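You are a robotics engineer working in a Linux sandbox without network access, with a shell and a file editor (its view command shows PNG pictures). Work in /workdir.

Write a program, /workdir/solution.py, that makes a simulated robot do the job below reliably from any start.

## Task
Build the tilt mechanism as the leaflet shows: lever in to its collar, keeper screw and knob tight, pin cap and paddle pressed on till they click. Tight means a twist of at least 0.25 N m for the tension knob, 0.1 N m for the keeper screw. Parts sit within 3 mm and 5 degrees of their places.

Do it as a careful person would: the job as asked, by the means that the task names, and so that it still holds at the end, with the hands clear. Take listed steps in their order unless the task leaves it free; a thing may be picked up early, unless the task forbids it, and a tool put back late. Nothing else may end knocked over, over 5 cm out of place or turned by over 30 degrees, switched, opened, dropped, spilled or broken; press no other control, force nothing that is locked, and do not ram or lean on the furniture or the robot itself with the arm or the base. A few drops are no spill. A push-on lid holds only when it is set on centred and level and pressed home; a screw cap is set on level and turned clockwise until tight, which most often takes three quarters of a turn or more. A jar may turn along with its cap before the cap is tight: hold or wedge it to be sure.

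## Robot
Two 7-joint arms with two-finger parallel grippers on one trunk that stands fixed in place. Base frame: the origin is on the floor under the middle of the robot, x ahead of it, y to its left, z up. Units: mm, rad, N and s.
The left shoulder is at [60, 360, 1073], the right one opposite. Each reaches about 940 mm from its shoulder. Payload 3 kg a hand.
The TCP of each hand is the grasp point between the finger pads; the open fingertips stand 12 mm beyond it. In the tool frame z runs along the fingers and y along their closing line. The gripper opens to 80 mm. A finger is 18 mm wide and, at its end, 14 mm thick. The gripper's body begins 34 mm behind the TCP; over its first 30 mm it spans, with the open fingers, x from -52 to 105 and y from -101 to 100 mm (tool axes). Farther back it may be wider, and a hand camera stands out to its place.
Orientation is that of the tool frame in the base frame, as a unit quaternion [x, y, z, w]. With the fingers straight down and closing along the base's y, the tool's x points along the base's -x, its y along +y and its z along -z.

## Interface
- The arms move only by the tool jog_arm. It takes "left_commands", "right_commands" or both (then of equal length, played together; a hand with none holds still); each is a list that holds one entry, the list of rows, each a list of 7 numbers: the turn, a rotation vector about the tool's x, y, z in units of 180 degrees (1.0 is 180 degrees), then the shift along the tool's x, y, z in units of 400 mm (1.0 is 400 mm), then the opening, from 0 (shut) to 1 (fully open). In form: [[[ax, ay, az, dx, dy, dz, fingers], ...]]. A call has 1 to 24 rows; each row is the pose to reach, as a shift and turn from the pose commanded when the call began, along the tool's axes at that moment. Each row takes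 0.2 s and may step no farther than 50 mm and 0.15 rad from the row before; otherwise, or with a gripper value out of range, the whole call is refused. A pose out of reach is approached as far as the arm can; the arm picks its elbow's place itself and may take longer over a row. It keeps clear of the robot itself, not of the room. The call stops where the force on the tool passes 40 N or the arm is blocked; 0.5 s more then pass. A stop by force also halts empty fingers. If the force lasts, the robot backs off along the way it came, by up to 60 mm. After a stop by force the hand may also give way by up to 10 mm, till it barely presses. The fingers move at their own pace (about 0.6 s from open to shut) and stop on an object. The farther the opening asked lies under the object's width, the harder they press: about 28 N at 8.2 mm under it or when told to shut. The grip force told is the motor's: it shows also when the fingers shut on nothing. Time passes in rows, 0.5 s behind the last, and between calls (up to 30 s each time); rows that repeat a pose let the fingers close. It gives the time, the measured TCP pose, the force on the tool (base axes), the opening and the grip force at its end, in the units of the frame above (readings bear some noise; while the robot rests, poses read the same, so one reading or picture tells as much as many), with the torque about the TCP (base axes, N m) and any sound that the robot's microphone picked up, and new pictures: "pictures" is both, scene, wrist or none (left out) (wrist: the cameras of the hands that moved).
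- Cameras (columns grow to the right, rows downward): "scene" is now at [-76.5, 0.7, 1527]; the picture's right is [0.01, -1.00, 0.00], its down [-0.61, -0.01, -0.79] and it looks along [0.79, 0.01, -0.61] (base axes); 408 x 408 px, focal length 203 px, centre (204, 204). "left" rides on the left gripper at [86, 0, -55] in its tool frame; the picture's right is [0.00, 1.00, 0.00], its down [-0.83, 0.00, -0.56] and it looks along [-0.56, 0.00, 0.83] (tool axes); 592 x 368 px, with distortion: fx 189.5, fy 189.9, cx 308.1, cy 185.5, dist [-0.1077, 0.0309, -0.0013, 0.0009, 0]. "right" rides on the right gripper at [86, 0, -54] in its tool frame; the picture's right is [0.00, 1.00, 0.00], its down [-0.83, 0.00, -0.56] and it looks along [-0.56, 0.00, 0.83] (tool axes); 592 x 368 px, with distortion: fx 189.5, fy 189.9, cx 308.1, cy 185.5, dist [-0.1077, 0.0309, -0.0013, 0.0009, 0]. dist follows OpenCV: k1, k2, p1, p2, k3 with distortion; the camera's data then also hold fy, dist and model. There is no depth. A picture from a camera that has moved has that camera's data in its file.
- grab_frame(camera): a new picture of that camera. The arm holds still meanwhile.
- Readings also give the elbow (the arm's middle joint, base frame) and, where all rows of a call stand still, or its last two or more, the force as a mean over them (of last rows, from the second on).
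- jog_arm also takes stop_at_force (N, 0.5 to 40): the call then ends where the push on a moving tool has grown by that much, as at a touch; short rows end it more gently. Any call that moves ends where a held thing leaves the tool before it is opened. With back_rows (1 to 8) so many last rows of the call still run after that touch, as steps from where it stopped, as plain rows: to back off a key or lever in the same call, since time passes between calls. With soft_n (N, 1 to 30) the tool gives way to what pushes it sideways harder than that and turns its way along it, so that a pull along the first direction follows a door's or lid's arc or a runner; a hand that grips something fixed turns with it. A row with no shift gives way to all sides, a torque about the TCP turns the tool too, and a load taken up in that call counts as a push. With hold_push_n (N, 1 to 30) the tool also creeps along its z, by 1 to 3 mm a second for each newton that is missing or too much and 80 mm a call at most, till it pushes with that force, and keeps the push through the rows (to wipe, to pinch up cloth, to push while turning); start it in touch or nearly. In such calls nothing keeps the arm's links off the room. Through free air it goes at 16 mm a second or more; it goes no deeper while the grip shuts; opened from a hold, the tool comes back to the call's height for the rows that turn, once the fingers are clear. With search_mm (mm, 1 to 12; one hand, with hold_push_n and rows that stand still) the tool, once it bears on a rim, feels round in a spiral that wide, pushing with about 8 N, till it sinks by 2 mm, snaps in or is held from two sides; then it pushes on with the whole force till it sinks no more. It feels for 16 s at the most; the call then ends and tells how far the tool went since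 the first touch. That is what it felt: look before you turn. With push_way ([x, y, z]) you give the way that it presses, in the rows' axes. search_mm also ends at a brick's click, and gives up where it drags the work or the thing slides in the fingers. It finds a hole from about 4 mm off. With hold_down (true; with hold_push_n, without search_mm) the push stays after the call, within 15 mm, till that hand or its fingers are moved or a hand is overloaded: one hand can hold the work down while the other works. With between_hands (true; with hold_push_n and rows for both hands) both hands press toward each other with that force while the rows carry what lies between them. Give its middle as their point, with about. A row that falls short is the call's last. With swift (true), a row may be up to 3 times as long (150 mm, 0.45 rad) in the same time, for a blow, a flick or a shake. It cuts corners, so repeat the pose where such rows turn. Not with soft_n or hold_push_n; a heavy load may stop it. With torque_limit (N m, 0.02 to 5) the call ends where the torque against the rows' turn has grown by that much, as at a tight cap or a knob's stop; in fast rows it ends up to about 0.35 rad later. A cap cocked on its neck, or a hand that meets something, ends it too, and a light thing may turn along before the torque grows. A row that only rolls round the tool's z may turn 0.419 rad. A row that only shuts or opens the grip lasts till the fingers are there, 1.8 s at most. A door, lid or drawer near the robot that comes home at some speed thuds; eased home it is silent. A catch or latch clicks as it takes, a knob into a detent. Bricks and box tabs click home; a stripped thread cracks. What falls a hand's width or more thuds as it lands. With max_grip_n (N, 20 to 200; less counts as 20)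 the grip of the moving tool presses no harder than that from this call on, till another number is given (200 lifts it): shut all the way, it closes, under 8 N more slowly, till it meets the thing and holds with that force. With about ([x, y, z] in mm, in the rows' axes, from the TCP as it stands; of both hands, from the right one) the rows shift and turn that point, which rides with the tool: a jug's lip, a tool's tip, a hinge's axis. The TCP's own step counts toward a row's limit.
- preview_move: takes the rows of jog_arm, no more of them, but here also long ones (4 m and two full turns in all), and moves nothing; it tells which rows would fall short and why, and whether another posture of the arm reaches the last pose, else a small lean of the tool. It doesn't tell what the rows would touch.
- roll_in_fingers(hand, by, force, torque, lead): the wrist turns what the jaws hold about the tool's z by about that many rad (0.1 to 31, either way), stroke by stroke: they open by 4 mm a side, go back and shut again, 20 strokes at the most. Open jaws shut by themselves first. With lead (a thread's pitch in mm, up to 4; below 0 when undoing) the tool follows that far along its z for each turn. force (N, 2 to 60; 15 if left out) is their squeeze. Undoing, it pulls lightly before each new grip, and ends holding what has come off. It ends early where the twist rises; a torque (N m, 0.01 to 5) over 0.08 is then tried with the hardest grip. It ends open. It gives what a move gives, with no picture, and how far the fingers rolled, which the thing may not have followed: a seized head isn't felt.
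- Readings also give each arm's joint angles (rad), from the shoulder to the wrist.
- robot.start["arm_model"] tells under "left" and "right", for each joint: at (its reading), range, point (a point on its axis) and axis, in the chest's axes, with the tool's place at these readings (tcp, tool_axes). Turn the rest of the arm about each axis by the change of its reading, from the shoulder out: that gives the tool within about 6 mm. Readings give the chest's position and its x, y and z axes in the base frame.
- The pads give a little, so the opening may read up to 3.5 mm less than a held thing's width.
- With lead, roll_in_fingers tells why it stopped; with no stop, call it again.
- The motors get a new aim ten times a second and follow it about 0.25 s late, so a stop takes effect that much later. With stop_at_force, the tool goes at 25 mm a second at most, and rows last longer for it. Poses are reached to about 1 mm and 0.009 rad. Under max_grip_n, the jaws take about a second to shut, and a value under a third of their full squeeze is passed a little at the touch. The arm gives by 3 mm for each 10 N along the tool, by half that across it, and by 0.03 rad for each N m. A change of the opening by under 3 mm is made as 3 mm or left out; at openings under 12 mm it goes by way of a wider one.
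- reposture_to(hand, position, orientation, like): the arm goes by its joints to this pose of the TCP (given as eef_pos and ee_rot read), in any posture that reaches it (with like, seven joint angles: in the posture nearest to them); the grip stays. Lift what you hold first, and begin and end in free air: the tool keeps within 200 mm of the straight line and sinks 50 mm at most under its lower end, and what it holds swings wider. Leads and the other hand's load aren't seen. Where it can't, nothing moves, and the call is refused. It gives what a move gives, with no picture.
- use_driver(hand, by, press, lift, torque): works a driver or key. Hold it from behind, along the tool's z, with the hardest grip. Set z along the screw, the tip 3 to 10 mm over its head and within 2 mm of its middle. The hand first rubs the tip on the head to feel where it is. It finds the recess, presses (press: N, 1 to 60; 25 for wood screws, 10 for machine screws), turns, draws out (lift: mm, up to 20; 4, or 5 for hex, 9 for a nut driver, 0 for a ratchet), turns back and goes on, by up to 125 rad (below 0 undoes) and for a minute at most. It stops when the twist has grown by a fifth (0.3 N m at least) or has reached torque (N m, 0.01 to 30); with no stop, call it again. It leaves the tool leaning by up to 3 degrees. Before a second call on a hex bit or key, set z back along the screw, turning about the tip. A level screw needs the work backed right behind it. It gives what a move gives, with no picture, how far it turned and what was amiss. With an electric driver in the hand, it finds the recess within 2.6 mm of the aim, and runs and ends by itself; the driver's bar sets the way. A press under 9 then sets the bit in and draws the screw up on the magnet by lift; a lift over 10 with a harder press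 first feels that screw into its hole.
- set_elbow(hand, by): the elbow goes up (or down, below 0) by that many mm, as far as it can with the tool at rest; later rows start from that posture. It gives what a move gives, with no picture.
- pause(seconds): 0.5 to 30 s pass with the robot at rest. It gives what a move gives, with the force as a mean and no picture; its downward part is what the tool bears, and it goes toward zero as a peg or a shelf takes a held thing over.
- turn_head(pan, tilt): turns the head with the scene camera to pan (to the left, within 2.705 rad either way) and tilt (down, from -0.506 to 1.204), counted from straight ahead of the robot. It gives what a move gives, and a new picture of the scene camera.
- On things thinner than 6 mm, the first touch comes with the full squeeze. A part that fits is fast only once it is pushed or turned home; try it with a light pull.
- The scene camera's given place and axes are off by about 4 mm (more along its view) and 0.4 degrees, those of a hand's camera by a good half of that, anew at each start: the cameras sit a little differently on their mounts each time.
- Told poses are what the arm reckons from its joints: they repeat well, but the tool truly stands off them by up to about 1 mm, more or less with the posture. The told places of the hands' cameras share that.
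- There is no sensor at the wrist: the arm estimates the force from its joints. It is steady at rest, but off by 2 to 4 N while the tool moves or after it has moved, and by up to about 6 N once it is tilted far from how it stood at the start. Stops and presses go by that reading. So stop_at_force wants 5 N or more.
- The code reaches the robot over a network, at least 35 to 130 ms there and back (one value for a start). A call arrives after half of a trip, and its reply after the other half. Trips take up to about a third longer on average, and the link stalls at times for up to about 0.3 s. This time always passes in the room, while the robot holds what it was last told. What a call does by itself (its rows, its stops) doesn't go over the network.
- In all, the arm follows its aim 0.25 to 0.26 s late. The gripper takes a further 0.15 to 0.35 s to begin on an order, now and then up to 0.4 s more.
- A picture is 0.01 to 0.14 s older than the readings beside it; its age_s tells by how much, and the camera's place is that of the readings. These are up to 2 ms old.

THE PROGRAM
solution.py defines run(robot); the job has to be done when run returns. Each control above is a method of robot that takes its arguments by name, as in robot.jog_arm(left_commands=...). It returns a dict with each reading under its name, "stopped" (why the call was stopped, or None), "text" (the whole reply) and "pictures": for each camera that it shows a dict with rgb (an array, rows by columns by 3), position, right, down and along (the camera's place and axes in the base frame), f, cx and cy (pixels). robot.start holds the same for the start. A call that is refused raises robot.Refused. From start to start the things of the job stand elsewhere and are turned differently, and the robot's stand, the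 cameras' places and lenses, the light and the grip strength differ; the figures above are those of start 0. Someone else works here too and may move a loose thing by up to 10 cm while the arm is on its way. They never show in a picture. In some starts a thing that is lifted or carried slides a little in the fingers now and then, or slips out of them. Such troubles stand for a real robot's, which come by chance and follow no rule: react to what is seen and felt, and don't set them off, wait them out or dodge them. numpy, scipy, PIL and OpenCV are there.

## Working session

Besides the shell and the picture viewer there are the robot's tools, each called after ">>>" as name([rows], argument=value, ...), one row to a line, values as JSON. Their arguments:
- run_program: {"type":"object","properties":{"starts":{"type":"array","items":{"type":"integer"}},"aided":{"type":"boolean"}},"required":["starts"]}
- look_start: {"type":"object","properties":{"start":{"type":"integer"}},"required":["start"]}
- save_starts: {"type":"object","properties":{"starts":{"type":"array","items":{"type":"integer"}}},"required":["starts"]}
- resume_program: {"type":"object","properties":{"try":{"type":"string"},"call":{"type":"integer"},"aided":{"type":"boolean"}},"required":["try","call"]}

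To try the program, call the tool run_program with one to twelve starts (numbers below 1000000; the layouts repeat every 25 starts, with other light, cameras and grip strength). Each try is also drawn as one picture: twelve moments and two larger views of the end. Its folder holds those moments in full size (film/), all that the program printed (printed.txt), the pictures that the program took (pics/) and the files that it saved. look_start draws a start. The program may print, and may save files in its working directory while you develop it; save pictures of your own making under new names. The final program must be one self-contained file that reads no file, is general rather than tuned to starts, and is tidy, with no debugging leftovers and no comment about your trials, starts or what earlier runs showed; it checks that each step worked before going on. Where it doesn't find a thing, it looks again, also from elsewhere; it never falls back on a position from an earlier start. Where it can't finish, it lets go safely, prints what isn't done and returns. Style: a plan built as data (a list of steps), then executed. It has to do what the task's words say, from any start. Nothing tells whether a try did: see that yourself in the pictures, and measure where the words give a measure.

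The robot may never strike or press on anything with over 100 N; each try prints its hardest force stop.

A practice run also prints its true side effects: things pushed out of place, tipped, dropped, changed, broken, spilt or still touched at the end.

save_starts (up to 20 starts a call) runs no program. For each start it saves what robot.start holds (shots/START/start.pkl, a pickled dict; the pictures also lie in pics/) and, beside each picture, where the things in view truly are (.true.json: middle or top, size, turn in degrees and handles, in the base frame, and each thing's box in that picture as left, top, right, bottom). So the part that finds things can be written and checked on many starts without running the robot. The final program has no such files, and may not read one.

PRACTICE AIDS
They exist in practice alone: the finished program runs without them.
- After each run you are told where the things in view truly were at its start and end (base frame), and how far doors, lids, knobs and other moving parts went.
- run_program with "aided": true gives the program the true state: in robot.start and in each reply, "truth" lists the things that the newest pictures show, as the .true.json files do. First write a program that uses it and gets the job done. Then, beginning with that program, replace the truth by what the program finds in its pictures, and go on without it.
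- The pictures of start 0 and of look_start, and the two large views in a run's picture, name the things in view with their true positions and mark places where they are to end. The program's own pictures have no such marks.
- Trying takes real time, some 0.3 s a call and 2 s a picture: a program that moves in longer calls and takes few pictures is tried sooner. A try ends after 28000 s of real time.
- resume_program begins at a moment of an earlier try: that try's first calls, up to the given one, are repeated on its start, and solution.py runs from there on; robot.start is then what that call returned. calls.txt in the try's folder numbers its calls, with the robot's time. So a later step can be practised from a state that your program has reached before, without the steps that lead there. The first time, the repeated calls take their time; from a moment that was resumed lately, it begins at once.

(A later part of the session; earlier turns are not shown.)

```bash
cd /workdir; cat src/a_geometry.py src/b_models.py
```

```text
"""Builds the chair tilt mechanism of the leaflet with two arms and their hand cameras.

Every part has a small solid model. The models are found in the pictures by their edges, they tell the
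planner where a hand has room, and they give each part's seat on the plate. The job itself is the list
PLAN at the end of this file. Lengths are in mm, angles in degrees unless named otherwise; poses are 4 x 4.
"""
import copy
from dataclasses import dataclass, field

import cv2
import numpy as np
from scipy.spatial.transform import Rotation


class Trouble(Exception):
    """Something did not go as planned; the step may be tried again."""


# ---------------------------------------------------------------- poses

X, Y, Z = np.eye(3)


def norm(v):
    return np.linalg.norm(v, axis=-1)


def unit(v):
    v = np.asarray(v, float)
    return v / np.maximum(norm(v), 1e-9)[..., None]


def shift(*v):
    pose = np.eye(4)
    pose[:3, 3] = np.ravel(v)
    return pose


def turn(axis, degrees):
    pose = np.eye(4)
    pose[:3, :3] = cv2.Rodrigues(unit(axis) * np.radians(degrees))[0]
    return pose


def twist(v):
    """The pose that shifts by v[:3] and turns by the rotation vector v[3:]."""
    return shift(v[:3]) @ turn(v[3:], norm(v[3:]))


def inv(pose):
    out = np.eye(4)
    out[:3, :3] = pose[:3, :3].T
    out[:3, 3] = -pose[:3, 3] @ pose[:3, :3]
    return out


def apply(pose, points):
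    return np.asarray(points, float) @ pose[:3, :3].T + pose[:3, 3]


def rotvec(pose):
    return Rotation.from_matrix(pose[..., :3, :3]).as_rotvec(degrees=True)


def heading(pose):
    return np.degrees(np.arctan2(pose[1, 0], pose[0, 0]))


def angle(a, b):
    return np.degrees(np.arccos(np.clip((unit(a) * unit(b)).sum(-1), -1, 1)))


def swing(a, b):
    """The least turn that takes direction a to direction b."""
    axis = np.cross(a, b)
    return turn(axis if norm(axis) > 1e-9 else frame(a)[:3, 0], angle(a, b))


def frame(z, origin=(0, 0, 0)):
    """A pose whose z axis is the given direction and whose y axis is level."""
    z = unit(z)
    y = unit(np.cross(Z, z)) if abs(z[2]) < 0.9999 else Y
    pose = shift(origin)
    pose[:3, :3] = np.column_stack([np.cross(y, z), y, z])
    return pose


def about(pose, point, rotation):
    return shift(point) @ rotation @ shift(-np.asarray(point)) @ pose


def blend(a, b, share):
    v = rotvec(inv(a) @ b)
    pose = a @ turn(v, norm(v) * share)
    pose[:3, 3] = a[:3, 3] + share * (b[:3, 3] - a[:3, 3])
    return pose


DOWN = turn(Y, 180)


# ---------------------------------------------------------------- solid models

class Shape:
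    """A union of convex solids, with the edges that a camera can see and a cloud of surface points."""

    def __init__(self, step=3.0):
        self.step = step
        self.solids, self.rods = [], []
        self.points = self.tangents = self.cloud = self.corners = np.zeros((0, 3))

    def _edge(self, points, tangents):
        self.points = np.vstack([self.points, points])
        self.tangents = np.vstack([self.tangents, np.broadcast_to(tangents, np.shape(points))])
        return self

    def line(self, a, b):
        a, b = np.array(a, float), np.array(b, float)
        n = int(norm(b - a) / self.step + 0.4)
        return self._edge(a + (b - a) * ((np.arange(n) + 0.5) / max(n, 1))[:, None], unit(b - a))

    def loop(self, corners):
        for i in range(len(corners)):
            self.line(corners[i - 1], corners[i])
        return self

    def ring(self, centre, axis, radius):
        u, v = frame(axis)[:3, :2].T
        n = max(12, int(2 * np.pi * radius / self.step) // 4 * 4)
        t = np.arange(n)[:, None] * 2 * np.pi / n
        return self._edge(centre + radius * (u * np.cos(t) + v * np.sin(t)), v * np.cos(t) - u * np.sin(t))

    def _solid(self, low, high, normals):
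        """Adds the convex solid between two matching outlines."""
        corners = np.vstack([low, high])
        self.solids.append((normals, (corners @ normals.T).max(0)))
        self.corners = np.vstack([self.corners, corners])
        spans = lambda a, b, gap: np.linspace(a, b, int(np.max(norm(b - a)) / gap) + 2)
        rims = [np.vstack([spans(c[i - 1], c[i], 4)[1:] for i in range(len(c))]) for c in (low, high)]
        if len(rims[0]) != len(rims[1]):
            rims = [low, high]
        caps = [spans(r[::2], r.mean(0) + 0 * r[::2], 8).reshape(-1, 3) for r in rims]
        walls = [spans(low, high, 4).reshape(-1, 3), spans(rims[0][::2], rims[1][::2], 8).reshape(-1, 3)]
        cloud = np.vstack([self.cloud, *rims, *walls, *caps])
        self.cloud = cloud[np.sort(np.unique(np.round(cloud / 3), axis=0, return_index=True)[1])]

    def prism(self, outline, low, high, axes=(0, 1, 2), edges=True):
        basis = np.eye(3)[list(axes)]
        a, b = (np.c_[np.array(outline, float), np.full(len(outline), h)] @ basis for h in (low, high))
        sides = unit(np.cross(np.roll(a, -1, 0) - a, basis[2]))
        sides *= np.sign(((a - a.mean(0)) * sides).sum(1))[:, None]
        self._solid(a, b, np.vstack([sides, basis[2], -basis[2]]))
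        if edges:
            self.loop(a).loop(b)
            for p, q in zip(a, b):
                self.line(p, q)
        return self

    def box(self, x, y, z, edges=True):
        return self.prism([(x[0], y[0]), (x[1], y[0]), (x[1], y[1]), (x[0], y[1])], *z, edges=edges)

    def rod(self, low, high, radius, top=None, at=(0, 0), rims=(True, True), edges=True):
        """A cylinder or cone along z."""
        top = radius if top is None else top
        a, b = np.array([*at, low], float), np.array([*at, high], float)
        t = np.arange(16)[:, None] * np.pi / 8
        out = X * np.cos(t) + Y * np.sin(t)
        sides = unit(np.c_[out[:, :2], np.full(16, (radius - top) / (high - low))])
        self._solid(a + out * radius, b + out * top, np.vstack([sides, Z, -Z]))
        if edges:
            self.rods.append((a, b, radius, top))
            for wanted, centre, r in zip(rims, (a, b), (radius, top)):
                if wanted:
                    self.ring(centre, Z, r)
        return self

    def edges(self, eye):
        """The edge points and their tangents that are seen from eye."""
        points, tangents = [self.points], [self.tangents]
        for a, b, r0, r1 in self.rods:
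            n = int((b[2] - a[2]) / self.step + 0.4)
            toward = (eye - a) * (1, 1, 0)
            c = min(r0 / max(norm(toward), 1e-6), 1)
            share = ((np.arange(n) + 0.5) / max(n, 1))[:, None]
            for side in (1, -1):
                out = unit(toward) * c + side * np.cross(Z, unit(toward)) * np.sqrt(1 - c * c)
                points.append(a + (b - a) * share + out * (r0 + (r1 - r0) * share))
                tangents.append(np.tile(unit(b - a + out * (r1 - r0)), (n, 1)))
        points, tangents = np.vstack(points), np.vstack(tangents)
        seen = ~self.hides(points, eye, -0.2)
        return points[seen], tangents[seen]

    def hides(self, points, eye, grow):
        hidden = np.zeros(len(points), bool)
        for normals, offsets in self.solids:
            rate = (eye - points) @ normals.T
            t = (offsets + grow - points @ normals.T) / np.where(np.abs(rate) < 1e-9, 1e-9, rate)
            enter = np.where(rate <= -1e-9, t, 0).max(1)
            hidden |= np.maximum(enter, 0) < np.minimum(np.where(rate > -1e-9, t, 1).min(1), 1)
        return hidden

    def distance(self, points):
        """A lower bound of each point's distance from the shape, negative inside."""
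        return np.min([(normals @ points.T - offsets[:, None]).max(0) for normals, offsets in self.solids], 0)


def plate_shape():
    """x runs toward the stud, y to the side of the pin's head, z up from the foot."""
    s = Shape(4).box((-125, 125), (-88, 88), (0, 18)).box((-112.5, 112.5), (-58.4, 45.1), (18, 20.8), edges=False)
    half = [(83.7, 45.1), (83.7, 80.3), (112.5, 80.3), (112.5, -80.3), (83.7, -80.3), (83.7, -58.4)]
    s.loop([(x, y, 20.5) for x, y in half + [(-x, y) for x, y in half[::-1]]])
    for side in (1, -1):
        s.prism([(-98.2, 20.5), (39.7, 20.5), (39.7, 32), (21.7, 65), (-62.5, 65), (-98.2, 28)],
                *sorted((30.2 * side, 33 * side)), axes=(0, 2, 1))
        for y in (30.2 * side, 33 * side):
            s.ring((PIVOT[0], y, PIVOT[1]), Y, 4.6).ring((LEVER_HOLE[0], y, LEVER_HOLE[1]), Y, 4.3)
        s.ring((98.4, 67.2 * side, 23), Z, 6.6).ring((-98.4, 67.2 * side, 23), Z, 6.6)
    s.rod(20.5, 31.3, 3.1, at=(PEG, 0)).rod(20.5, 82, 3.8, at=(STUD, 0))
    return s.box((-87.3, -63.6), (-57, -33.3), (20.5, 58.5)).ring((*SCREW_HOLE, 58.5), Z, 2.4)


def housing_shape():
    s = Shape(3).box((-75, 8.4), (-28.8, 28.8), (0, 50.7)).box((8.4, 74.8), (-24.4, 24.4), (0, 3.6))
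    s.rod(50.7, 77.2, 19.5, at=(SOCKET, 0)).ring((SOCKET, 0, 77.2), Z, 15.2).ring((51.2, 0, 5.5), Z, 10.3)
    for y in (-28.8, 28.8):
        s.ring((-9.4, y, 22.3), Y, 4.3).ring((-61.5, y, 31), Y, 4.3)
    return s


def keeper_shape():
    s = Shape(2).box((-26.2, -0.9), (-7.6, 7.6), (18, 40.3)).box((-0.9, 25.9), (-7.6, 7.6), (18, 20.5))
    s.box((-26.2, -18.5), (-7.6, 7.6), (0, 18)).box((-9.2, -0.9), (-7.6, 7.6), (0, 18))
    return s.ring((15.9, 0, 20.5), Z, 3)


def paddle_shape():
    outline = [(-9, 24), (9, 24), (21.3, 41), (21.3, 70.5), (15, 77), (-15, 77), (-21.3, 70.5), (-21.3, 41)]
    return Shape(3).prism(outline, -7.7, 7.7, axes=(1, 2, 0)).rod(0, 24, 7.5)


def gripper_shape(opening):
    """In the tool's frame; all but the fingers is drawn a little too large."""
    s = Shape().prism([(-21, -32), (21, -32), (34, -72), (34, -122), (-34, -122), (-34, -72)], -106, 106, (0, 2, 1), False)
    for side in (1, -1):
        y = lambda d: side * (opening / 2 + d)
        s.box((-9.2, 9.2), sorted((y(0), y(14))), (-5, 12.4), False)
        s.prism([(y(8), -5), (y(14), -5), (y(26), -24), (y(26), -34), (y(10), -34)], -10.5, 10.5, (1, 2, 0), False)
    s.box((-55, -25), (-27, 27), (-86, -34), False).box((20, 78), (-83, -20), (-150, -103), False)
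    s.prism([(73, -56), (93, -42), (117, -66), (100, -86), (30, -104), (30, -83)], -22, 22, (0, 2, 1), False)
    return s.rod(-290, -100, 50, edges=False)


def board_shape():
    """The parts board with its cradles; z is 0 on its top."""
    s = Shape(10).loop([(-175, -450, 0), (175, -450, 0), (175, 450, 0), (-175, 450, 0)])
    for x, half, places, top in ((-134, 10, (295, 340), 15), (-139, 10, (-110, -265), 15),
                                 (-78, 21, (-155,), 30), (-78, 31, (-243, -310), 30)):
        for y in places:
            s.box((x - half, x + half), (y - 6, y + 6), (0, top), False)
    return s.box((-155, -125), (-395, -365), (0, 16), False).rod(0, 7, 10, at=(-5, 325), edges=False)


def surroundings_shape():
    """The room that the leaflet and the cloth take up behind the board."""
    s = Shape().prism([(190, -9), (400, -9), (400, 300), (365, 300)], -230, 230, (0, 2, 1), False)
    return s.box((60, 300), (480, 700), (-9, 80), False)


def pad_marks(opening):
    """The edges between the dark pads and the fingers, as the hand's own camera sees them."""
    s = Shape(1.5)
    for side in (1, -1):
        inner, outer = side * (opening / 2 + 2), side * (opening / 2 + 9)
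        s.line((9.6, inner, 8), (9.6, outer, 8)).line((9.6, outer, 7), (9.6, outer, -4.8))
        s.line((8.6, outer, -5.85), (-8.6, outer, -5.85)).line((-9.6, outer - side, -5.85), (-9.6, inner + side, -5.85))
    return s


# Places on the plate and in the housing.
PEG, STUD, SOCKET = -20.3, 66.3, -35.5
PIVOT, LEVER_HOLE, SCREW_HOLE = (5.8, 43), (-46.2, 52), (-76, -45)

# Round parts have their z along their axis and their origin at the end that goes in first.
SHAPES = {
    "board": board_shape(),
    "surroundings": surroundings_shape(),
    "plate": plate_shape(),
    "stop": Shape(2).rod(0, 14, 11).ring((0, 0, 14), Z, 4.3),
    "housing": housing_shape(),
    "pin": Shape(2).rod(0, 4, 2.3, 3.9, rims=(True, False)).rod(4, 78, 3.9, rims=(False, False)).rod(78, 91.5, 7.9),
    "cap": Shape(1.5).rod(0, 15.2, 8.4, rims=(True, False)).rod(15.2, 16.7, 8.4, 7),
    "spring": Shape(2.5).rod(0, 39.2, 17).ring((0, 0, 39.2), Z, 13.1),
    "sleeve": Shape(3).rod(0, 37, 23).ring((0, 0, 37), Z, 18.5),
    "washer": Shape(2).rod(0, 4.8, 17.1).ring((0, 0, 4.8), Z, 5.3),
    "knob": Shape(3).rod(0, 6, 18).rod(6, 41, 26.3),
    "lever": Shape(3).rod(0, 5, 2.4, 3.8, rims=(True, False)).rod(5, 220, 3.8, rims=(False, True)).rod(74, 77.3, 8.7),
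    "keeper": keeper_shape(),
    "screw": Shape(1).rod(0, 12, 2.5).rod(12, 15.5, 5.2),
    "paddle": paddle_shape(),
    "gas lift": Shape(4).rod(0, 25, 12, 13.9, rims=(True, False)).rod(25, 85, 13.9, rims=(False, False)).rod(85, 200, 24.4),
    "screwdriver": Shape(4).rod(0, 102, 3).rod(102, 155, 10.5, 16, rims=(True, False)).rod(155, 202, 16, rims=(False, True)),
}

SEATS = {
    "stop": shift(PEG, 0, 21),
    "housing": shift(15.1, 0, 21),
    "pin": frame(Y, (PIVOT[0], -45, PIVOT[1])),
    "cap": frame(-Y, (PIVOT[0], -33.3, PIVOT[1])),
    "spring": shift(STUD, 0, 24.5),
    "sleeve": shift(STUD, 0, 24.5),
    "washer": shift(STUD, 0, 64.5),
    "knob": shift(STUD, 0, 69.5),
    "lever": frame(-Y, (LEVER_HOLE[0], 41, LEVER_HOLE[1])),
    "keeper": shift(SCREW_HOLE[0] + 15.9, SCREW_HOLE[1], 40.5) @ turn(Z, 180),
    "screw": shift(*SCREW_HOLE, 49),
    "paddle": frame(-Y, (LEVER_HOLE[0], -160, LEVER_HOLE[1])),
    "gas lift": shift(15.1 + SOCKET, 0, 72),
}

BOARD, TABLE = 749.0, 740.0
```

```bash
cd /workdir; cat src/c_camera.py src/d_hand.py
```

```text
# ---------------------------------------------------------------- pictures and edge fitting

class Shot:
    """One picture of a hand's camera, with where it was taken from."""

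    def __init__(self, picture, hand):
        self.rgb = np.asarray(picture["rgb"], np.float32)
        self.smooth = cv2.GaussianBlur(self.rgb, (0, 0), 0.6)
        self.focal = np.array([picture["f"], picture["fy"]])
        self.centre = np.array([picture["cx"], picture["cy"]])
        self.dist = np.array(picture["dist"], float)
        self.told = shift(picture["position"])
        axes = np.column_stack([picture["right"], picture["down"], picture["along"]])
        self.told[:3, :3] = Rotation.from_matrix(axes).as_matrix()
        self.hand, self.tool, self.opening = hand, hand.pose, hand.opening
        self.blockers = [(hand.shape(), hand.pose)]

    @property
    def camera(self):
        return self.told @ twist(self.hand.mount)

    def carried(self, move):
        """The same picture as if everything in it had been moved."""
        other = copy.copy(self)
        other.told, other.tool = move @ self.told, move @ self.tool
        other.blockers = [(shape, move @ pose) for shape, pose in self.blockers]
        return other

    def _distort(self, x, y):
        k1, k2, p1, p2, k3 = self.dist
        r2 = np.minimum(x * x + y * y, 5)
        k = 1 + r2 * (k1 + r2 * (k2 + r2 * k3))
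        return np.stack([x * k + 2 * p1 * x * y + p2 * (r2 + 2 * x * x), y * k + p1 * (r2 + 2 * y * y) + 2 * p2 * x * y], -1)

    def project(self, points):
        c = apply(inv(self.camera), points)
        depth = np.maximum(c[..., 2], 1e-3)
        return self._distort(c[..., 0] / depth, c[..., 1] / depth) * self.focal + self.centre

    def rays(self, pixels):
        goal = (np.asarray(pixels, float) - self.centre) / self.focal
        xy = goal.copy()
        for _ in range(12):
            xy += goal - self._distort(xy[..., 0], xy[..., 1])
        return unit(np.concatenate([xy, np.ones_like(xy[..., :1])], -1) @ self.camera[:3, :3].T)

    def sees(self, points, blockers=()):
        """Which points lie inside the picture and behind none of the blockers."""
        u, v = self.project(points).T
        seen = (u > 4) & (v > 4) & (u < self.rgb.shape[1] - 5) & (v < self.rgb.shape[0] - 5)
        eye = self.camera[:3, 3]
        for shape, pose in [*self.blockers, *blockers]:
            if seen.any():
                back = inv(pose)
                solids = shape if shape is not self.blockers[0][0] else shape.front
                seen[seen] = ~solids.hides(apply(back, points[seen]), apply(back, eye), 1.2)
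        return seen

    def sample(self, image, pixels, method=cv2.INTER_LINEAR):
        grid = np.asarray(pixels, np.float32).reshape(-1, 2)
        rows = -(-len(grid) // 4096)
        padded = np.resize(grid, (rows, min(len(grid), 4096), 2))
        values = cv2.remap(image, padded[..., 0], padded[..., 1], method, borderMode=cv2.BORDER_REPLICATE)
        return values.reshape(-1, *image.shape[2:])[:len(grid)].reshape(*np.shape(pixels)[:-1], *image.shape[2:])

    def outline(self, shape, pose, blockers=(), everything=False):
        """The model's visible edge points, their pixels and the edges' normals in the picture."""
        points, tangents = shape.edges(apply(inv(pose), self.camera[:3, 3]))
        points, tangents = apply(pose, points), tangents @ pose[:3, :3].T
        if not everything:
            seen = self.sees(points, blockers)
            points, tangents = points[seen], tangents[seen]
        pixels = self.project(points)
        along = unit(self.project(points + 0.1 * tangents) - pixels)
        return points, pixels, along[:, ::-1] * (-1, 1)

    def match(self, shape, pose, reach, blockers=(), everything=False):
        """Looks across each model edge for the picture's edge.

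        Returns the points, the pixels that each moves across its edge per mm, the edge's offset and its weight.
        """
        points, pixels, normals = self.outline(shape, pose, blockers, everything)
        if not len(points):
            return points, points, np.zeros(0), np.zeros(0)
        steps = np.arange(-reach - 1, reach + 1.01, 0.5)
        across = pixels[:, None] + normals[:, None] * steps[:, None]
        along = (normals[:, ::-1] * (1, -1))[:, None]
        profile = sum(self.sample(self.smooth, across + k * along, cv2.INTER_CUBIC) for k in (-1, 0, 1)) / 3
        slope, steps = norm(profile[:, 2:] - profile[:, :-2]), steps[1:-1]
        middle = slope[:, 1:-1]
        peaks = (middle > slope[:, :-2]) & (middle >= slope[:, 2:])
        merit = peaks * np.sqrt(middle) * np.exp(-0.85 * (steps[1:-1] / reach) ** 2)
        i, j = np.arange(len(points)), merit.argmax(1) + 1
        a, b, c = slope[i, j - 1], slope[i, j], slope[i, j + 1]
        offsets = steps[j] + np.clip(0.25 * (a - c) / np.minimum(a - 2 * b + c, -1e-6), -0.5, 0.5)
        gains = np.stack([((self.project(points + 0.1 * axis) - pixels) * normals).sum(1) * 10 for axis in np.eye(3)], 1)
        return points, gains, offsets, np.clip((b - 5) / 20, 0, 1) * peaks.any(1)


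def leverage(points, gains, axes):
    """Pixels per mm of shift and per degree of turn about the axes of a pose."""
    turning = np.cross(points - axes[:3, 3], gains) * np.pi / 180
    return np.hstack([gains @ axes[:3, :3], turning @ axes[:3, :3]])


def robust_step(jacobian, offsets, weights, slack, so_far, reach):
    """A least-squares step that disregards outliers and is drawn back by the slack; also its covariance."""
    prior, step = 1 / np.maximum(np.asarray(slack, float), 1e-4) ** 2, np.zeros(len(slack))
    for width in (0.6, 0.4, 0.3, 0.25, 0.25):
        w = weights / (1 + ((offsets - jacobian @ step) / (max(reach, 1.6) * width)) ** 2) ** 2
        spread = np.linalg.inv(jacobian.T @ (jacobian * w[:, None]) + np.diag(prior))
        step = spread @ (jacobian.T @ (w * offsets) - prior * so_far)
    return step, spread


@dataclass
class Fit:
    pose: np.ndarray
    support: float  # the share of the visible edge that the pictures confirm
    count: int
    spread: np.ndarray


def fit(shape, pose, shots, slack, reaches=(4, 3, 2, 1.5), blockers=(), axes=None):
    """Moves a model onto its edges in the shots. slack: how far it may shift along and turn about the axes."""
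    axes = shift(apply(pose, shape.corners.mean(0))) if axes is None else axes
    delta, now = np.zeros(6), pose
    for reach in reaches:
        points, gains, offsets, weights = map(np.concatenate, zip(*(s.match(shape, now, reach, blockers) for s in shots)))
        jacobian = leverage(points, gains, axes @ shift(delta[:3]))
        step, spread = robust_step(jacobian, offsets, weights, slack, delta, reach)
        delta = delta + step
        now = axes @ twist(delta) @ inv(axes) @ pose
    support = (weights * np.exp(-((offsets - jacobian @ step) / 0.7) ** 2)).sum() / max(len(weights), 1)
    return Fit(now, support, len(weights), np.sqrt(np.diag(spread)))


def find_pads(hand, shots):
    """A first value of how the camera sits on its mount, from where the dark pads show."""
    grid = np.arange(-5, 5.1, 0.5)
    trials = np.array([(x, y, z) for z in np.arange(-4.5, 4.6, 1.5) for x in grid for y in grid])
    merit = np.zeros(len(trials))
    hand.mount = np.zeros(6)
    for shot in shots:
        points, pixels, normals = shot.outline(pad_marks(shot.opening), shot.tool, everything=True)
        middles = np.outer(np.sign(apply(inv(shot.tool), points)[:, 1]), (0, shot.opening / 2 + 4, 0)) + Z
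        normals = normals * np.sign(((pixels - shot.project(apply(shot.tool, middles))) * normals).sum(1))[:, None]
        moved = shot.project(points - (trials @ shot.camera[:3, :3].T)[:, None])
        tone = cv2.GaussianBlur(np.log(shot.rgb.mean(2) + 15), (0, 0), 1)
        merit += np.tanh(2 * (shot.sample(tone, moved + normals) - shot.sample(tone, moved - normals))).mean(1)
    hand.mount[:3] = trials[merit.argmax()]


def calibrate(hand, shots, plate=None):
    """Refines the camera's mount from the pads and, if given, from the plate, whose refined pose is returned."""
    slack, delta = np.array([2, 2, 2, 0.25, 0.25, 0.25, 5, 5, 5, 0.05, 0.05, 2]), np.zeros(6)
    for reach in (2.5, 2, 1.5, 1.5):
        blocks = []
        for shot in shots:
            points, gains, offsets, weights = shot.match(pad_marks(shot.opening), shot.tool, reach, everything=True)
            blocks.append((np.c_[-leverage(points, gains, shot.camera), 0 * gains, 0 * gains], offsets, weights * 8 / len(shots)))
            if plate is not None:
                now = plate @ twist(delta)
                points, gains, offsets, weights = shot.match(SHAPES["plate"], now, reach)
                blocks.append((np.c_[-leverage(points, gains, shot.camera), leverage(points, gains, now)], offsets, weights * 0.3))
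        step, _ = robust_step(*map(np.concatenate, zip(*blocks)), slack, np.r_[hand.mount, delta], reach)
        hand.mount, delta = hand.mount + step[:6], delta + step[6:]
    return None if plate is None else plate @ twist(delta)


# ---------------------------------------------------------------- arms

class Arm:
    """The kinematics of one arm, for many postures at once."""

    def __init__(self, model, chest):
        self.at, self.limits = np.array(model["at"]), np.array(model["range"])
        self.limits[3, 0] = max(self.limits[3, 0], 0.5)
        self.axes, self.points = unit(model["axis"]) @ chest[:3, :3].T, apply(chest, model["point"])
        self.tool = shift(model["tcp"])
        self.tool[:3, :3] = Rotation.from_matrix(np.array(model["tool_axes"]).T).as_matrix()
        self.tool = chest @ self.tool
        self.shoulder = self.points[0]
        self.cross = np.array([np.cross(np.eye(3), axis) for axis in self.axes])

    def forward(self, joints):
        """The tool's poses, and the joints' axes and points."""
        n = len(joints)
        rotation, origin = np.tile(np.eye(3), (n, 1, 1)), np.zeros((n, 3))
        axes, points = np.zeros((n, 7, 3)), np.zeros((n, 7, 3))
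        for j, k in enumerate(self.cross):
            t = (joints[:, j] - self.at[j])[:, None, None]
            axes[:, j], points[:, j] = rotation @ self.axes[j], rotation @ self.points[j] + origin
            rotation = rotation @ (np.eye(3) + np.sin(t) * k + (1 - np.cos(t)) * (k @ k))
            origin = points[:, j] - rotation @ self.points[j]
        poses = np.tile(np.eye(4), (n, 1, 1))
        poses[:, :3, :3], poses[:, :3, 3] = rotation, origin
        return poses @ self.tool, axes, points

    def solve(self, goals, seeds, rounds=30):
        """Joint angles for the goals, found from the seeds, and whether each goal is reached."""
        joints = np.array(np.broadcast_to(seeds, (len(goals), 7)), float)
        low, high = self.limits[:, 0] + 0.04, self.limits[:, 1] - 0.04
        for _ in range(rounds):
            poses, axes, points = self.forward(joints)
            error = np.c_[(goals[:, :3, 3] - poses[:, :3, 3]) / 300,
                          np.radians(rotvec(goals[:, :3, :3] @ poses[:, :3, :3].transpose(0, 2, 1)))]
            if norm(error).max() < 1e-3:
                break
            jacobian = np.concatenate([np.cross(axes, poses[:, None, :3, 3] - points) / 300, axes], 2).transpose(0, 2, 1)
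            ease = np.tile([1, 1, 0.35, 1, 1, 1, 1], (len(goals), 1))
            for _ in range(2):
                eased = (jacobian * ease[:, None]).transpose(0, 2, 1)
                step = (eased @ np.linalg.solve(jacobian @ eased + 1e-3 * np.eye(6), error[..., None]))[..., 0]
                ease = ease * ~(((joints <= low) & (step < 0)) | ((joints >= high) & (step > 0)))
            step *= np.minimum(1, 0.4 / np.maximum(np.abs(step).max(1), 1e-9))[:, None]
            joints = np.clip(joints + step, low, high)
        return joints, norm(error) < 4e-3

    def links(self, joints):
        """Points along the forearm and the wrist of each posture; the arm is about 60 mm thick around them."""
        points = self.forward(joints)[2]
        return np.stack([points[:, 3] + share * (points[:, 4] - points[:, 3]) for share in np.linspace(0.2, 1, 7)], 1)

    def awkward(self, joints):
        room = np.minimum(joints - self.limits[:, 0], self.limits[:, 1] - joints)
        cost = (np.maximum(1 - room / 0.45, 0) ** 2).sum(1) * 4 + np.maximum(np.abs(joints[:, 2]) - 0.3, 0) * 2
        return cost + 0.1 * np.abs(joints[:, 6]) + 0.2 * np.abs(joints[:, 4])

    def strain(self, goals):
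        """For each goal how awkward its easiest posture is (infinite if there is none), and that posture."""
        goals = np.array(goals)
        seeds = [(0.2, 0.4, 0.1, 1.6, 0, 1.1, roll) for roll in (0.4, -2.2)]
        joints, reached = self.solve(np.concatenate([goals] * len(seeds)), np.repeat(seeds, len(goals), 0))
        cost = np.where(reached, self.awkward(joints), np.inf).reshape(len(seeds), -1)
        return cost.min(0), joints.reshape(len(seeds), -1, 7)[cost.argmin(0), np.arange(len(goals))]


class Hand:
    """One arm's gripper and camera, and the plain motions."""

    shapes = {}

    def __init__(self, robot, name):
        self.robot, self.name, self.side = robot, name, 1 if name == "left" else -1
        chest = shift(robot.start["chest position"])
        chest[:3, :3] = np.array(robot.start["chest axes"]).T
        self.arm = Arm(robot.start["arm_model"][name], chest)
        self.mount = np.zeros(6)
        self.other = self.held = self.hold = None  # held: a part's name; hold: its pose in the tool's frame
        self.read(robot.start)
        self.aim, self.asked = self.pose, min(self.opening, 80)
        self.lens = inv(self.pose) @ Shot(robot.start["pictures"][name], self).told

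    def read(self, reply):
        self.pose = shift(reply[self.name + "_eef_pos"])
        self.pose[:3, :3] = Rotation.from_quat(reply[self.name + "_ee_rot"]).as_matrix()
        self.opening, self.joints = reply[self.name + "_opening"], np.array(reply[self.name + "_joint angles"])
        self.force, self.moment = np.array(reply[self.name + "_force"]), np.array(reply[self.name + "_moment"])

    def call(self, control, **arguments):
        reply = getattr(self.robot, control)(**arguments)
        self.read(reply)
        self.other.read(reply)
        return reply

    def shape(self, opening=None):
        key = int(round(self.opening if opening is None else opening))
        if key not in self.shapes:
            self.shapes[key] = gripper_shape(key)
            self.shapes[key].front = copy.copy(self.shapes[key])
            self.shapes[key].front.solids = self.shapes[key].solids[:5]
        return self.shapes[key]

    def look(self):
        return Shot(self.robot.grab_frame(camera=self.name)["pictures"][self.name], self)

    def rows(self, poses, openings=None, partner=None, **options):
        """Runs through the poses, one a row, till they are done or a call is stopped. partner: the other hand's."""
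        jobs = [(self, poses, openings or [self.asked] * len(poses))]
        jobs += [(self.other, partner, [self.other.asked] * len(poses))] if partner else []
        for first in range(0, len(poses), 24):
            commands, last = {}, min(first + 24, len(poses)) - 1
            for hand, goals, widths in jobs:
                steps = [inv(hand.aim) @ goal for goal in goals[first:last + 1]]
                rows = [[*(rotvec(step) / 180), *(step[:3, 3] / 400), np.clip(width / 80, 0, 1)]
                        for step, width in zip(steps, widths[first:])]
                commands[hand.name + "_commands"] = [np.array(rows).tolist()]
            reply = self.call("jog_arm", **commands, **options)
            ended = reply["stopped"] or self.miss(poses[last]) > 5 or {"soft_n", "hold_push_n"} & set(options)
            for hand, goals, widths in jobs:
                hand.aim, hand.asked = hand.pose if ended else goals[last], widths[last]
            if ended:
                break
        return reply

    def route(self, goals, step=40, degrees=7.5, start=None):
        """Rows along straight lines through the goals."""
        poses, last = [], self.aim if start is None else start
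        for goal in goals:
            n = max(norm(goal[:3, 3] - last[:3, 3]) / step, norm(rotvec(inv(last) @ goal)) / degrees, 1)
            poses += [blend(last, goal, share) for share in np.linspace(0, 1, int(np.ceil(n)) + 1)[1:]]
            last = goal
        return poses

    def sweep(self, start, goal):
        """Rows along a straight line, with the wrist rolling the way that its joints allow."""
        leaning = swing(start[:3, 2], goal[:3, 2])
        lean, roll = rotvec(leaning), heading(inv(leaning @ start) @ goal)
        rolls = np.array([roll, roll - 360 * np.sign(roll)])

        def between(roll, share):
            pose = turn(lean, norm(lean) * share) @ start @ turn(Z, roll * share)
            pose[:3, 3] = start[:3, 3] + share * (goal[:3, 3] - start[:3, 3])
            return pose

        joints, cost = self.joints, np.abs(rolls) / 360
        for share in np.linspace(0, 1, 9):
            joints, reached = self.arm.solve(np.array([between(r, share) for r in rolls]), joints, 12)
            cost += 10 * ~reached + self.arm.awkward(joints) * (1 if share == 1 else 0.3)
        roll = rolls[cost.argmin()]
        n = int(max(norm(goal[:3, 3] - start[:3, 3]) / 40, (norm(lean) + abs(roll)) / 8)) + 1
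        return [between(roll, share) for share in np.linspace(0, 1, n + 1)[1:]]

    def line(self, *goals, step=40, rest=0, **options):
        return self.rows(self.route(goals, step) + [goals[-1]] * rest, **options)

    def miss(self, goal):
        """How far the tool is from the goal; a degree counts as 1 mm."""
        return max(norm(goal[:3, 3] - self.pose[:3, 3]), norm(rotvec(inv(self.pose) @ goal)))

    def settle(self, goal, within=0.3):
        for _ in range(4):
            if self.miss(goal) < within:
                break
            self.aim = self.pose
            if self.line(goal, step=15, rest=1)["stopped"]:
                break

    def fingers(self, opening, **options):
        return self.rows([self.aim] * 3, [opening] * 3, **options)
```

```bash
cd /workdir; cat src/e_bench.py dev/lab.py dev/exp8.py dev/off.py
```

```text
# ---------------------------------------------------------------- the bench: where things are, and the ways between them

class Bench:
    """What is known of the table, and motions that keep clear of it."""

    def __init__(self, robot):
        self.hands = self.left, self.right = Hand(robot, "left"), Hand(robot, "right")
        self.left.other, self.right.other = self.right, self.left
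        self.poses = {}  # the board and the loose things
        self.mounted = {}  # the parts on the plate, in its frame

    def pose(self, name):
        for hand in self.hands:
            if hand.held == name:
                return hand.pose @ hand.hold
        return self.poses["plate"] @ self.mounted[name] if name in self.mounted else self.poses[name]

    def things(self, *but):
        names = [*self.poses, *self.mounted, *(hand.held for hand in self.hands if hand.held)]
        return [(SHAPES[name], self.pose(name)) for name in names if name not in but]

    def floor(self, points, margin=0):
        """The height of the board or the table under the points."""
        x, y = np.abs(apply(inv(self.poses["board"]), points)).T[:2]
        return np.where((x < 175 + margin) & (y < 450 + margin), BOARD, TABLE)

    def cloud(self, hand, *but):
        """Points on everything that the hand must not meet."""
        other = hand.other
        things = self.things(hand.held, *but) + [(other.shape(), other.pose)]
        arm = other.arm.links(other.joints[None])[0][:, None] + 60 * unit(np.indices((3, 3, 3)).reshape(3, -1).T - 1)
        return np.vstack([apply(pose, shape.cloud) for shape, pose in things] + [arm.reshape(-1, 3)])

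    def gap(self, shape, pose, cloud, floor=True):
        """The room between a shape and the cloud, up to 40 mm."""
        near = apply(inv(pose), cloud)
        near = near[((near > shape.corners.min(0) - 40) & (near < shape.corners.max(0) + 40)).all(1)]
        corners = apply(pose, shape.corners)
        above = (corners[:, 2] - self.floor(corners, 3)).min() if floor else 40
        return min(shape.distance(near).min() if len(near) else 40, above, 40)

    def room(self, hand, tool, cloud):
        """The room around a hand and its load."""
        gap = self.gap(hand.shape(), tool, cloud)
        return min(gap, self.gap(SHAPES[hand.held], tool @ hand.hold, cloud)) if hand.held else gap

    def rate(self, hand, ways, opening, cloud, costs, tight=1.0):
        """The index and the cost of the best of several ways, each a list of poses of the tool."""
        ends = [way[0] for way in ways] + [way[-1] for way in ways]
        strain, joints = hand.arm.strain(ends)
        costs = np.array(costs, float) + strain.reshape(2, -1).max(0)
        links = hand.arm.links(joints[:len(ways)])
        shape, best, least = hand.shape(opening), None, np.inf
        for i in np.argsort(costs):
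            if costs[i] - 0.3 >= least:
                break
            over = links[i][links[i][:, 0] > 460]
            if (over[:, 2] < BOARD + 75).any() or norm(cloud[::3, None] - links[i][-3:]).min() < 75:
                continue
            gaps = []
            for tool in ways[i]:
                corners = apply(tool, shape.corners)
                gaps.append(self.gap(shape, tool, cloud, False) if (corners[:, 2] > self.floor(corners, 3) + 0.3).all() else -9)
                if gaps[-1] < tight:
                    break
            cost = costs[i] + 4 / max(min(gaps), 0.5) - 0.01 * np.mean(gaps) if min(gaps) >= tight else np.inf
            if cost < least:
                best, least = i, cost
        return best, least

    def follow(self, hand, poses, cloud):
        """Runs through rows: quickly in the open, and slowly and by feel where they near something."""
        gaps = [self.room(hand, pose, cloud) for pose in [hand.aim, *poses]]
        close = [min(a, b) < 20 for a, b in zip(gaps, gaps[1:])]
        first = 0
        while first < len(poses):
            last = next((i for i in range(first, len(poses)) if close[i] != close[first]), len(poses))
            reply = hand.rows(poses[first:last], **({"stop_at_force": 12} if close[first] else {}))
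            if reply["stopped"] or hand.miss(poses[last - 1]) > 5:
                raise Trouble(f"the {hand.name} hand did not get through: {reply['stopped'] or 'out of reach'}")
            first = last

    def travel(self, hand, goal):
        """Goes to the goal, rising on the way as far as is needed to pass over things."""
        cloud, start = self.cloud(hand), hand.aim
        ends = [self.room(hand, pose, cloud) for pose in (start, goal)]
        raised = lambda pose, z: shift(0, 0, max(z - pose[2, 3], 0)) @ pose
        best, most = None, -np.inf
        for z in min(start[2, 3], goal[2, 3]) + np.arange(0, 330, 22):
            a, b = raised(start, z), raised(goal, z)
            poses = hand.sweep(a, b)
            wanted = 20 if z > min(start[2, 3], goal[2, 3]) or len(poses) > 2 else min(*ends, 20) - 1
            spare = min(self.room(hand, pose, cloud) for pose in [a, *poses]) - wanted
            if spare > most:
                best, most = hand.route([a], 20) + poses + hand.route([goal], 20, start=b), spare
            if spare >= 0:
                break
        if most < -14:
            raise Trouble(f"the {hand.name} hand has no free way")
        self.follow(hand, best, cloud)

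    def park(self, hand):
        self.travel(hand, shift(470, 420 * hand.side, 1040) @ DOWN)


import pickle, os, re, time
np.set_printoptions(precision=1,suppress=True,linewidth=170)
NAMES={'mechanism plate':'plate','rubber stop':'stop','rocker housing':'housing','pivot pin':'pin','tension spring':'spring','spring sleeve':'sleeve','spring washer':'washer','height lever':'lever','lever keeper':'keeper','short gas lift':'gas lift','pin cap':'cap','tension knob':'knob','height paddle':'paddle','cross screwdriver':'screwdriver','keeper screw':'screw'}
def setup(robot):
    if 'arm_model' not in robot.start or 'left' not in robot.start.get('pictures',{}) or 'right' not in robot.start.get('pictures',{}):
        st=int(re.search(r'start(\d+)',os.getcwd()).group(1))
        s0=pickle.load(open(f'/workdir/shots/{st}/start.pkl','rb'))
        class R: start=s0
        L,Rr=Hand(R,'left'),Hand(R,'right')
        for h in (L,Rr): h.robot=robot; h.read(robot.start); h.aim=h.pose; h.asked=h.opening if robot.start[h.name+'_grasp_force']<5 else 0
    else: L,Rr=Hand(robot,'left'),Hand(robot,'right')
    L.other,Rr.other=Rr,L
    return L,Rr
def truth(robot,cam='scene'):
    r=robot.grab_frame(camera=cam); t=r['truth']
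    t=t['things'] if isinstance(t,dict) else t
    return {NAMES.get(x['name'],x['name']):x for x in t}
def tp(t,*names):
    for n in names:
        if n in t: print('  T',n,{k:v for k,v in t[n].items() if k not in('name','box','size')})
def flat(x): return shift(*x['centre'][:2],x['foot_top_z'][0])@turn(Z,x['yaw']+90)
def up(x): return shift(*x['centre'][:2],x['foot_top_z'][0])
def rep(tag,h,r):
    t=r['text']; extra=' | '.join(l for l in t.split('\n') if not re.match(r'(clock|left_|right_|chest|head|left joints|right joints|truth|stops so far)',l))
    extra=extra.replace("the commanded pose now lies on the row's line, as far along as the tool got","").replace("the force on the tool changed by as much as was asked","touch")
    print(tag,'pos',h.pose[:3,3],'F',h.force,'M',(h.moment*100).round(0),'open',h.opening,r[h.name+'_grasp_force'],'|',extra[:420])
def go(h,goal,z=930):
    a=shift(0,0,max(z-h.pose[2,3],0))@h.pose; b=shift(0,0,max(z-goal[2,3],0))@goal
    r=h.rows(h.route([a])+h.sweep(a,b)+h.route([goal],start=b))
    if h.miss(goal)>3: rep('MISS %.1f'%h.miss(goal),h,r); print(h.joints)
    return r
def grab(h,tool,width,back=40,z=930,**o):
    h.asked=min(width+16,80)
    go(h,tool@shift(0,0,-back),z); r=h.line(tool,step=15,stop_at_force=10); 
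    if r['stopped']: rep('grab stopped',h,r)
    h.settle(tool,0.6); r=h.fingers(0,**o); rep('grip',h,r)
def START(): return int(re.search(r'start(\d+)',os.getcwd()).group(1))
def mounts(L,R,save=False):
    f=f'/workdir/tmp/mount{START()}.pkl'
    if save: pickle.dump((L.mount,R.mount),open(f,'wb'))
    else: L.mount,R.mount=pickle.load(open(f,'rb'))
def view(h,target,az,el,dist):
    tool=turn(Z,az)@turn(Y,el-56)@DOWN; cam=tool@h.lens
    return shift(np.array(target)-cam[:3,2]*dist-cam[:3,3])@tool
def show(tag,f,ref=None):
    p=f.pose if ref is None else inv(ref)@f.pose
    print('  fit',tag,p[:3,3].round(2).tolist(),rotvec(p).round(2).tolist(),'sup %.2f n %d'%(f.support,f.count))
def seeplate(shots,P,on=(),extra=(),slack=(3,3,3,0,0,1.5)):
    f=fit(SHAPES['plate'],P,shots,slack,axes=P,blockers=[(SHAPES[n],P@SEATS[n]) for n in on]+list(extra)); show('plate',f)
    return f.pose
def park(h): go(h,shift(480,420*h.side,1050)@DOWN)
def tpose(n,x):
    c=np.array(x['centre'])
    if n=='keeper': return flat(x)@turn(Z,180)
    if n in('plate','housing'): return flat(x)
    if x['tilt']<5 and n!='screwdriver': return up(x)
    L=SHAPES[n].corners[:,2].max()
    z={'pin':Y,'lever':-Y,'gas lift':-Y,'paddle':-Y,'screwdriver':Y}.get(n)
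    if z is None:
        a=np.radians(x['tilt']); z=np.array([0,np.sin(a),np.cos(a)]) if n!='screw' else Y
    return frame(z,c-z*L/2)
def bench(robot,on=(),b=100):
    B=Bench.__new__(Bench); B.hands=B.left,B.right=setup(robot); mounts(*B.hands)
    t=truth(robot); B.mounted={n:SEATS[n] for n in on}
    B.poses={n:tpose(n,x) for n,x in t.items() if n in SHAPES and n not in on}
    B.poses['board']=B.poses['surroundings']=shift(760,b,749)
    print('missing',[n for n in SHAPES if n not in B.poses and n not in on])
    return B
def clamp(z,pitch,out=0): return shift(out,0,z)@turn(Y,pitch)@DOWN
SP=[turn(Z,a) for a in range(0,360,15)]
def pick(B,h,n,G,width,spins=SP,squeeze=0,slack=(3,3,0.3,0,0,0),**o):
    op=min(width+14,80)
    tools=[B.pose(n)@s@G for s in spins]
    i,c=B.rate(h,[[shift(0,0,d)@t for d in (0,20,50)] for t in tools],op,B.cloud(h),np.zeros(len(tools))); print('pick',n,i,c)
    h.asked=op; B.travel(h,shift(0,0,50)@tools[i]); s=h.look()
    f=fit(SHAPES[n],B.pose(n),[s],slack,blockers=B.things(n)); show(n,f,shift(B.pose(n)[:3,3])); B.poses[n]=f.pose
    tool=f.pose@spins[i]@G
    r=h.line(tool,stop_at_force=8)
    if r['stopped']: rep('pick stopped',h,r)
    r=h.fingers(squeeze,**o); rep('grip',h,r)
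    h.held,h.hold=n,inv(h.pose)@B.poses.pop(n)@spins[i]
    h.line(shift(0,0,25)@h.aim,step=12)
def aim(B,h,n,lead,spins=SP,op=None,slack=(1,.3,.5,.2,.4,.2)):
    P=B.poses['plate']; seats=[P@SEATS[n]@s for s in spins]
    i,c=B.rate(h,[[s@shift(0,0,d)@inv(h.hold) for d in (0,lead/2,lead)] for s in seats],op or h.opening+6,B.cloud(h),np.zeros(len(seats)),-1); print('place',n,i,c)
    B.travel(h,seats[i]@shift(0,0,lead)@inv(h.hold)); s=h.look()
    f=fit(SHAPES[n],B.pose(n),[s],slack,axes=h.pose,blockers=B.things(n)); show('held '+n,f,B.pose(n)); h.hold=inv(h.pose)@f.pose
    f=fit(SHAPES['plate'],P,[s],(2,2,1,0,0,1),axes=P,blockers=B.things('plate')); show('plate',f)
    B.poses['plate']=shift(0,0,749-f.pose[2,3])@f.pose
    seat=B.poses['plate']@SEATS[n]@spins[i]
    return lambda d,x=0,y=0: seat@shift(x,y,d)@inv(h.hold)
def depth(h,at): 
    return (inv(at(0)@h.hold)@h.pose@h.hold)[:3,3]
def drop(B,h,op,back=40):
    n=h.held; B.mounted[n]=inv(B.poses['plate'])@B.pose(n); h.held=None
    h.fingers(op); h.line(h.aim@shift(0,0,-back),stop_at_force=10)
def ttp(robot,B,cam,*names):
    t=truth(robot,cam); tp(t,'plate'); P=flat(t['plate']) if 'plate' in t else B.poses['plate']
    for n in names:
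        if n in t: print('  T',n,'in plate',apply(inv(P),t[n]['centre']),'tilt',t[n]['tilt'],'yaw',t[n]['yaw'],t[n]['foot_top_z'],{k:v for k,v in t[n].items() if k not in('name','box','size','centre','tilt','yaw','foot_top_z')})
I4=[np.eye(4)]
def seat(B,h,at,tag,lo=-3,f=6):
    r=h.line(at(lo),step=5,stop_at_force=f); rep('%s %s'%(tag,depth(h,at)),h,r); return r

def run(robot):
    B=bench(robot,['stop','housing','pin','cap','spring','sleeve','washer','knob']); L,R=B.hands
    pick(B,R,'lever',clamp(118,90,6.5),5,[turn(Z,a) for a in np.arange(0,360,7.5)],slack=(2,2,.3,0,0,1))
    at=aim(B,R,'lever',86,[turn(Z,a) for a in np.arange(0,360,7.5)]); seat(B,R,at,'lever',-3,8); ttp(robot,B,'right','lever'); drop(B,R,24); R.look(); ttp(robot,B,'right','lever')
    B.mounted['lever']=SEATS['lever']
    pick(B,R,'keeper',shift(-13.5,0,38)@turn(Z,-90)@turn(Y,-10)@DOWN,25,I4,slack=(2,2,.3,0,0,3))
    at=aim(B,R,'keeper',28,I4); seat(B,R,at,'keeper',-3,8); ttp(robot,B,'right','keeper'); drop(B,R,34); R.look(); ttp(robot,B,'right','keeper','lever')
    B.mounted['keeper']=SEATS['keeper']
    P=B.poses['plate']
    for az,el,d in ((80,45,110),(30,60,110),(80,20,130)):
        try: B.travel(R,view(R,apply(P,(-76,-45,62)),az,el,d)); R.look()
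        except Trouble as e: print(e)
    for az,el,d in ((0,56,125),(60,56,125),(-60,56,125),(0,80,140)):
        try: B.travel(R,view(R,(798,-340,753),az,el,d)); R.look()
        except Trouble as e: print(e)
    tp(truth(robot,'right'),'screw')
"""offline bench: exec(open('dev/off.py').read())"""
import glob,json
exec(''.join(open(f).read() for f in sorted(glob.glob('/workdir/src/*.py')))+open('/workdir/dev/lab.py').read())
def offtruth(st):
    t={}
    for f in glob.glob(f'/workdir/shots/{st}/pics/*.true.json'):
        for x in json.load(open(f))['things']: t[NAMES.get(x['name'],x['name'])]=x
    return t
def offbench(st,on=(),plate=None):
    class Rb: start=pickle.load(open(f'/workdir/shots/{st}/start.pkl','rb'))
    B=Bench(Rb); t=offtruth(st)
    B.poses={n:tpose(n,x) for n,x in t.items() if n in SHAPES and n not in on}; B.mounted={n:SEATS[n] for n in on}
    b=t['pin']['centre'][1]-321
    B.poses['board']=B.poses['surroundings']=shift(760,b,749)
    if plate is not None: B.poses['plate']=plate
    for h in B.hands: sethand(h,shift(470,420*h.side,1040)@DOWN)
    return B
def sethand(h,p):
    h.pose=h.aim=p; h.joints=h.arm.strain([p])[1][0]
def why(B,h,tool,op):
    c,q=h.arm.strain([tool]); print('strain',c,q.round(2).tolist(),'links',h.arm.links(q)[0][-1])
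    sh=h.shape(op)
    for n in [*B.poses,*B.mounted]:
        if n==h.held: continue
        g=B.gap(sh,tool,apply(B.pose(n),SHAPES[n].cloud),False)
        if g<15: print('   ',n,round(g,1))
    print('    other',B.gap(sh,tool,apply(h.other.pose,h.other.shape().cloud),False),'floor',(apply(tool,sh.corners)[:,2]-B.floor(apply(tool,sh.corners),3)).min())
class Mock:
    """ideal kinematic robot for dry runs"""
    class Refused(Exception): pass
    def __init__(s,st):
        s.start=pickle.load(open(f'/workdir/shots/{st}/start.pkl','rb')); s.h={n:Hand(s,n) for n in('left','right')}; s.t=0; s.n=0; s.width=None
    def reply(s,stopped=None):
        r={'stopped':stopped,'text':'','clock':s.t,'pictures':{},'truth':[]}; s.n+=1
        for n,h in s.h.items():
            r.update({n+'_eef_pos':h.pose[:3,3],n+'_ee_rot':Rotation.from_matrix(h.pose[:3,:3]).as_quat(),n+'_opening':h.opening,n+'_joint angles':h.joints,n+'_force':[0,0,0],n+'_moment':[0,0,0],n+'_grasp_force':0})
        return r
    def jog_arm(s,left_commands=None,right_commands=None,**o):
        for n,c in (('left',left_commands),('right',right_commands)):
            if not c: continue
            h=s.h[n]; base=last=h.pose; assert len(c[0])<=24
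            for row in c[0]:
                row=np.array(row); p=base@twist(np.r_[row[3:6]*400,row[:3]*180]); d=inv(last)@p; rv=rotvec(d)
                assert norm(d[:3,3])<=50.01 and (norm(rv)<=8.6 or (norm(rv[:2])<1e-3 and norm(rv)<=24)),(d,rv)
                s.t+=max(.2,norm(d[:3,3])/25) if 'stop_at_force' in o else .2
                q,ok=h.arm.solve(p[None],h.joints); h.joints=q[0]; last=p; h.pose=p if ok[0] else h.arm.forward(q)[0][0]
            h.opening=row[6]*80 if row[6]>0 else (s.width() if s.width else 10)
        s.t+=.6; return s.reply()
    def grab_frame(s,camera):
        r=s.reply(); p=dict(s.start['pictures'][camera])
        if camera!='scene':
            c=s.h[camera].pose@s.h[camera].lens; p.update(position=c[:3,3],right=c[:3,0],down=c[:3,1],along=c[:3,2])
        r['pictures']={camera:p}; return r
    def __getattr__(s,k):
        if k in('pause','roll_in_fingers'): return lambda **a: s.reply('the twist' if k!='pause' else None)
        raise AttributeError(k)
def dry(file,st,plate=None,hands=None):
    g=globals(); exec(open(file).read(),g); M=Mock(st); t=offtruth(st)
    t.setdefault('screw',{'centre':[798,-340,753],'tilt':76,'yaw':-9,'foot_top_z':[749,759]})
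    if plate: t['plate'].update(centre=[*plate[:2],790],yaw=plate[2]-90)
    for n,h in M.h.items(): sethand(h,shift(470,420*h.side,1040)@DOWN if not hands or n not in hands else hands[n])
    def setup(robot):
        L,R=Hand(M,'left'),Hand(M,'right'); L.other,R.other=R,L
        for h in (L,R): h.read(M.reply()); h.aim=h.pose
        return L,R
    g.update(setup=setup,truth=lambda *a:t,mounts=lambda *a:None,fit=lambda sh,p,*a,**k:Fit(p,1,1,np.zeros(6)),show=lambda *a:None,tp=lambda *a:None,ttp=lambda *a:None,rep=lambda *a:None)
    run(M); print('dry ok',M.t,M.n)
```

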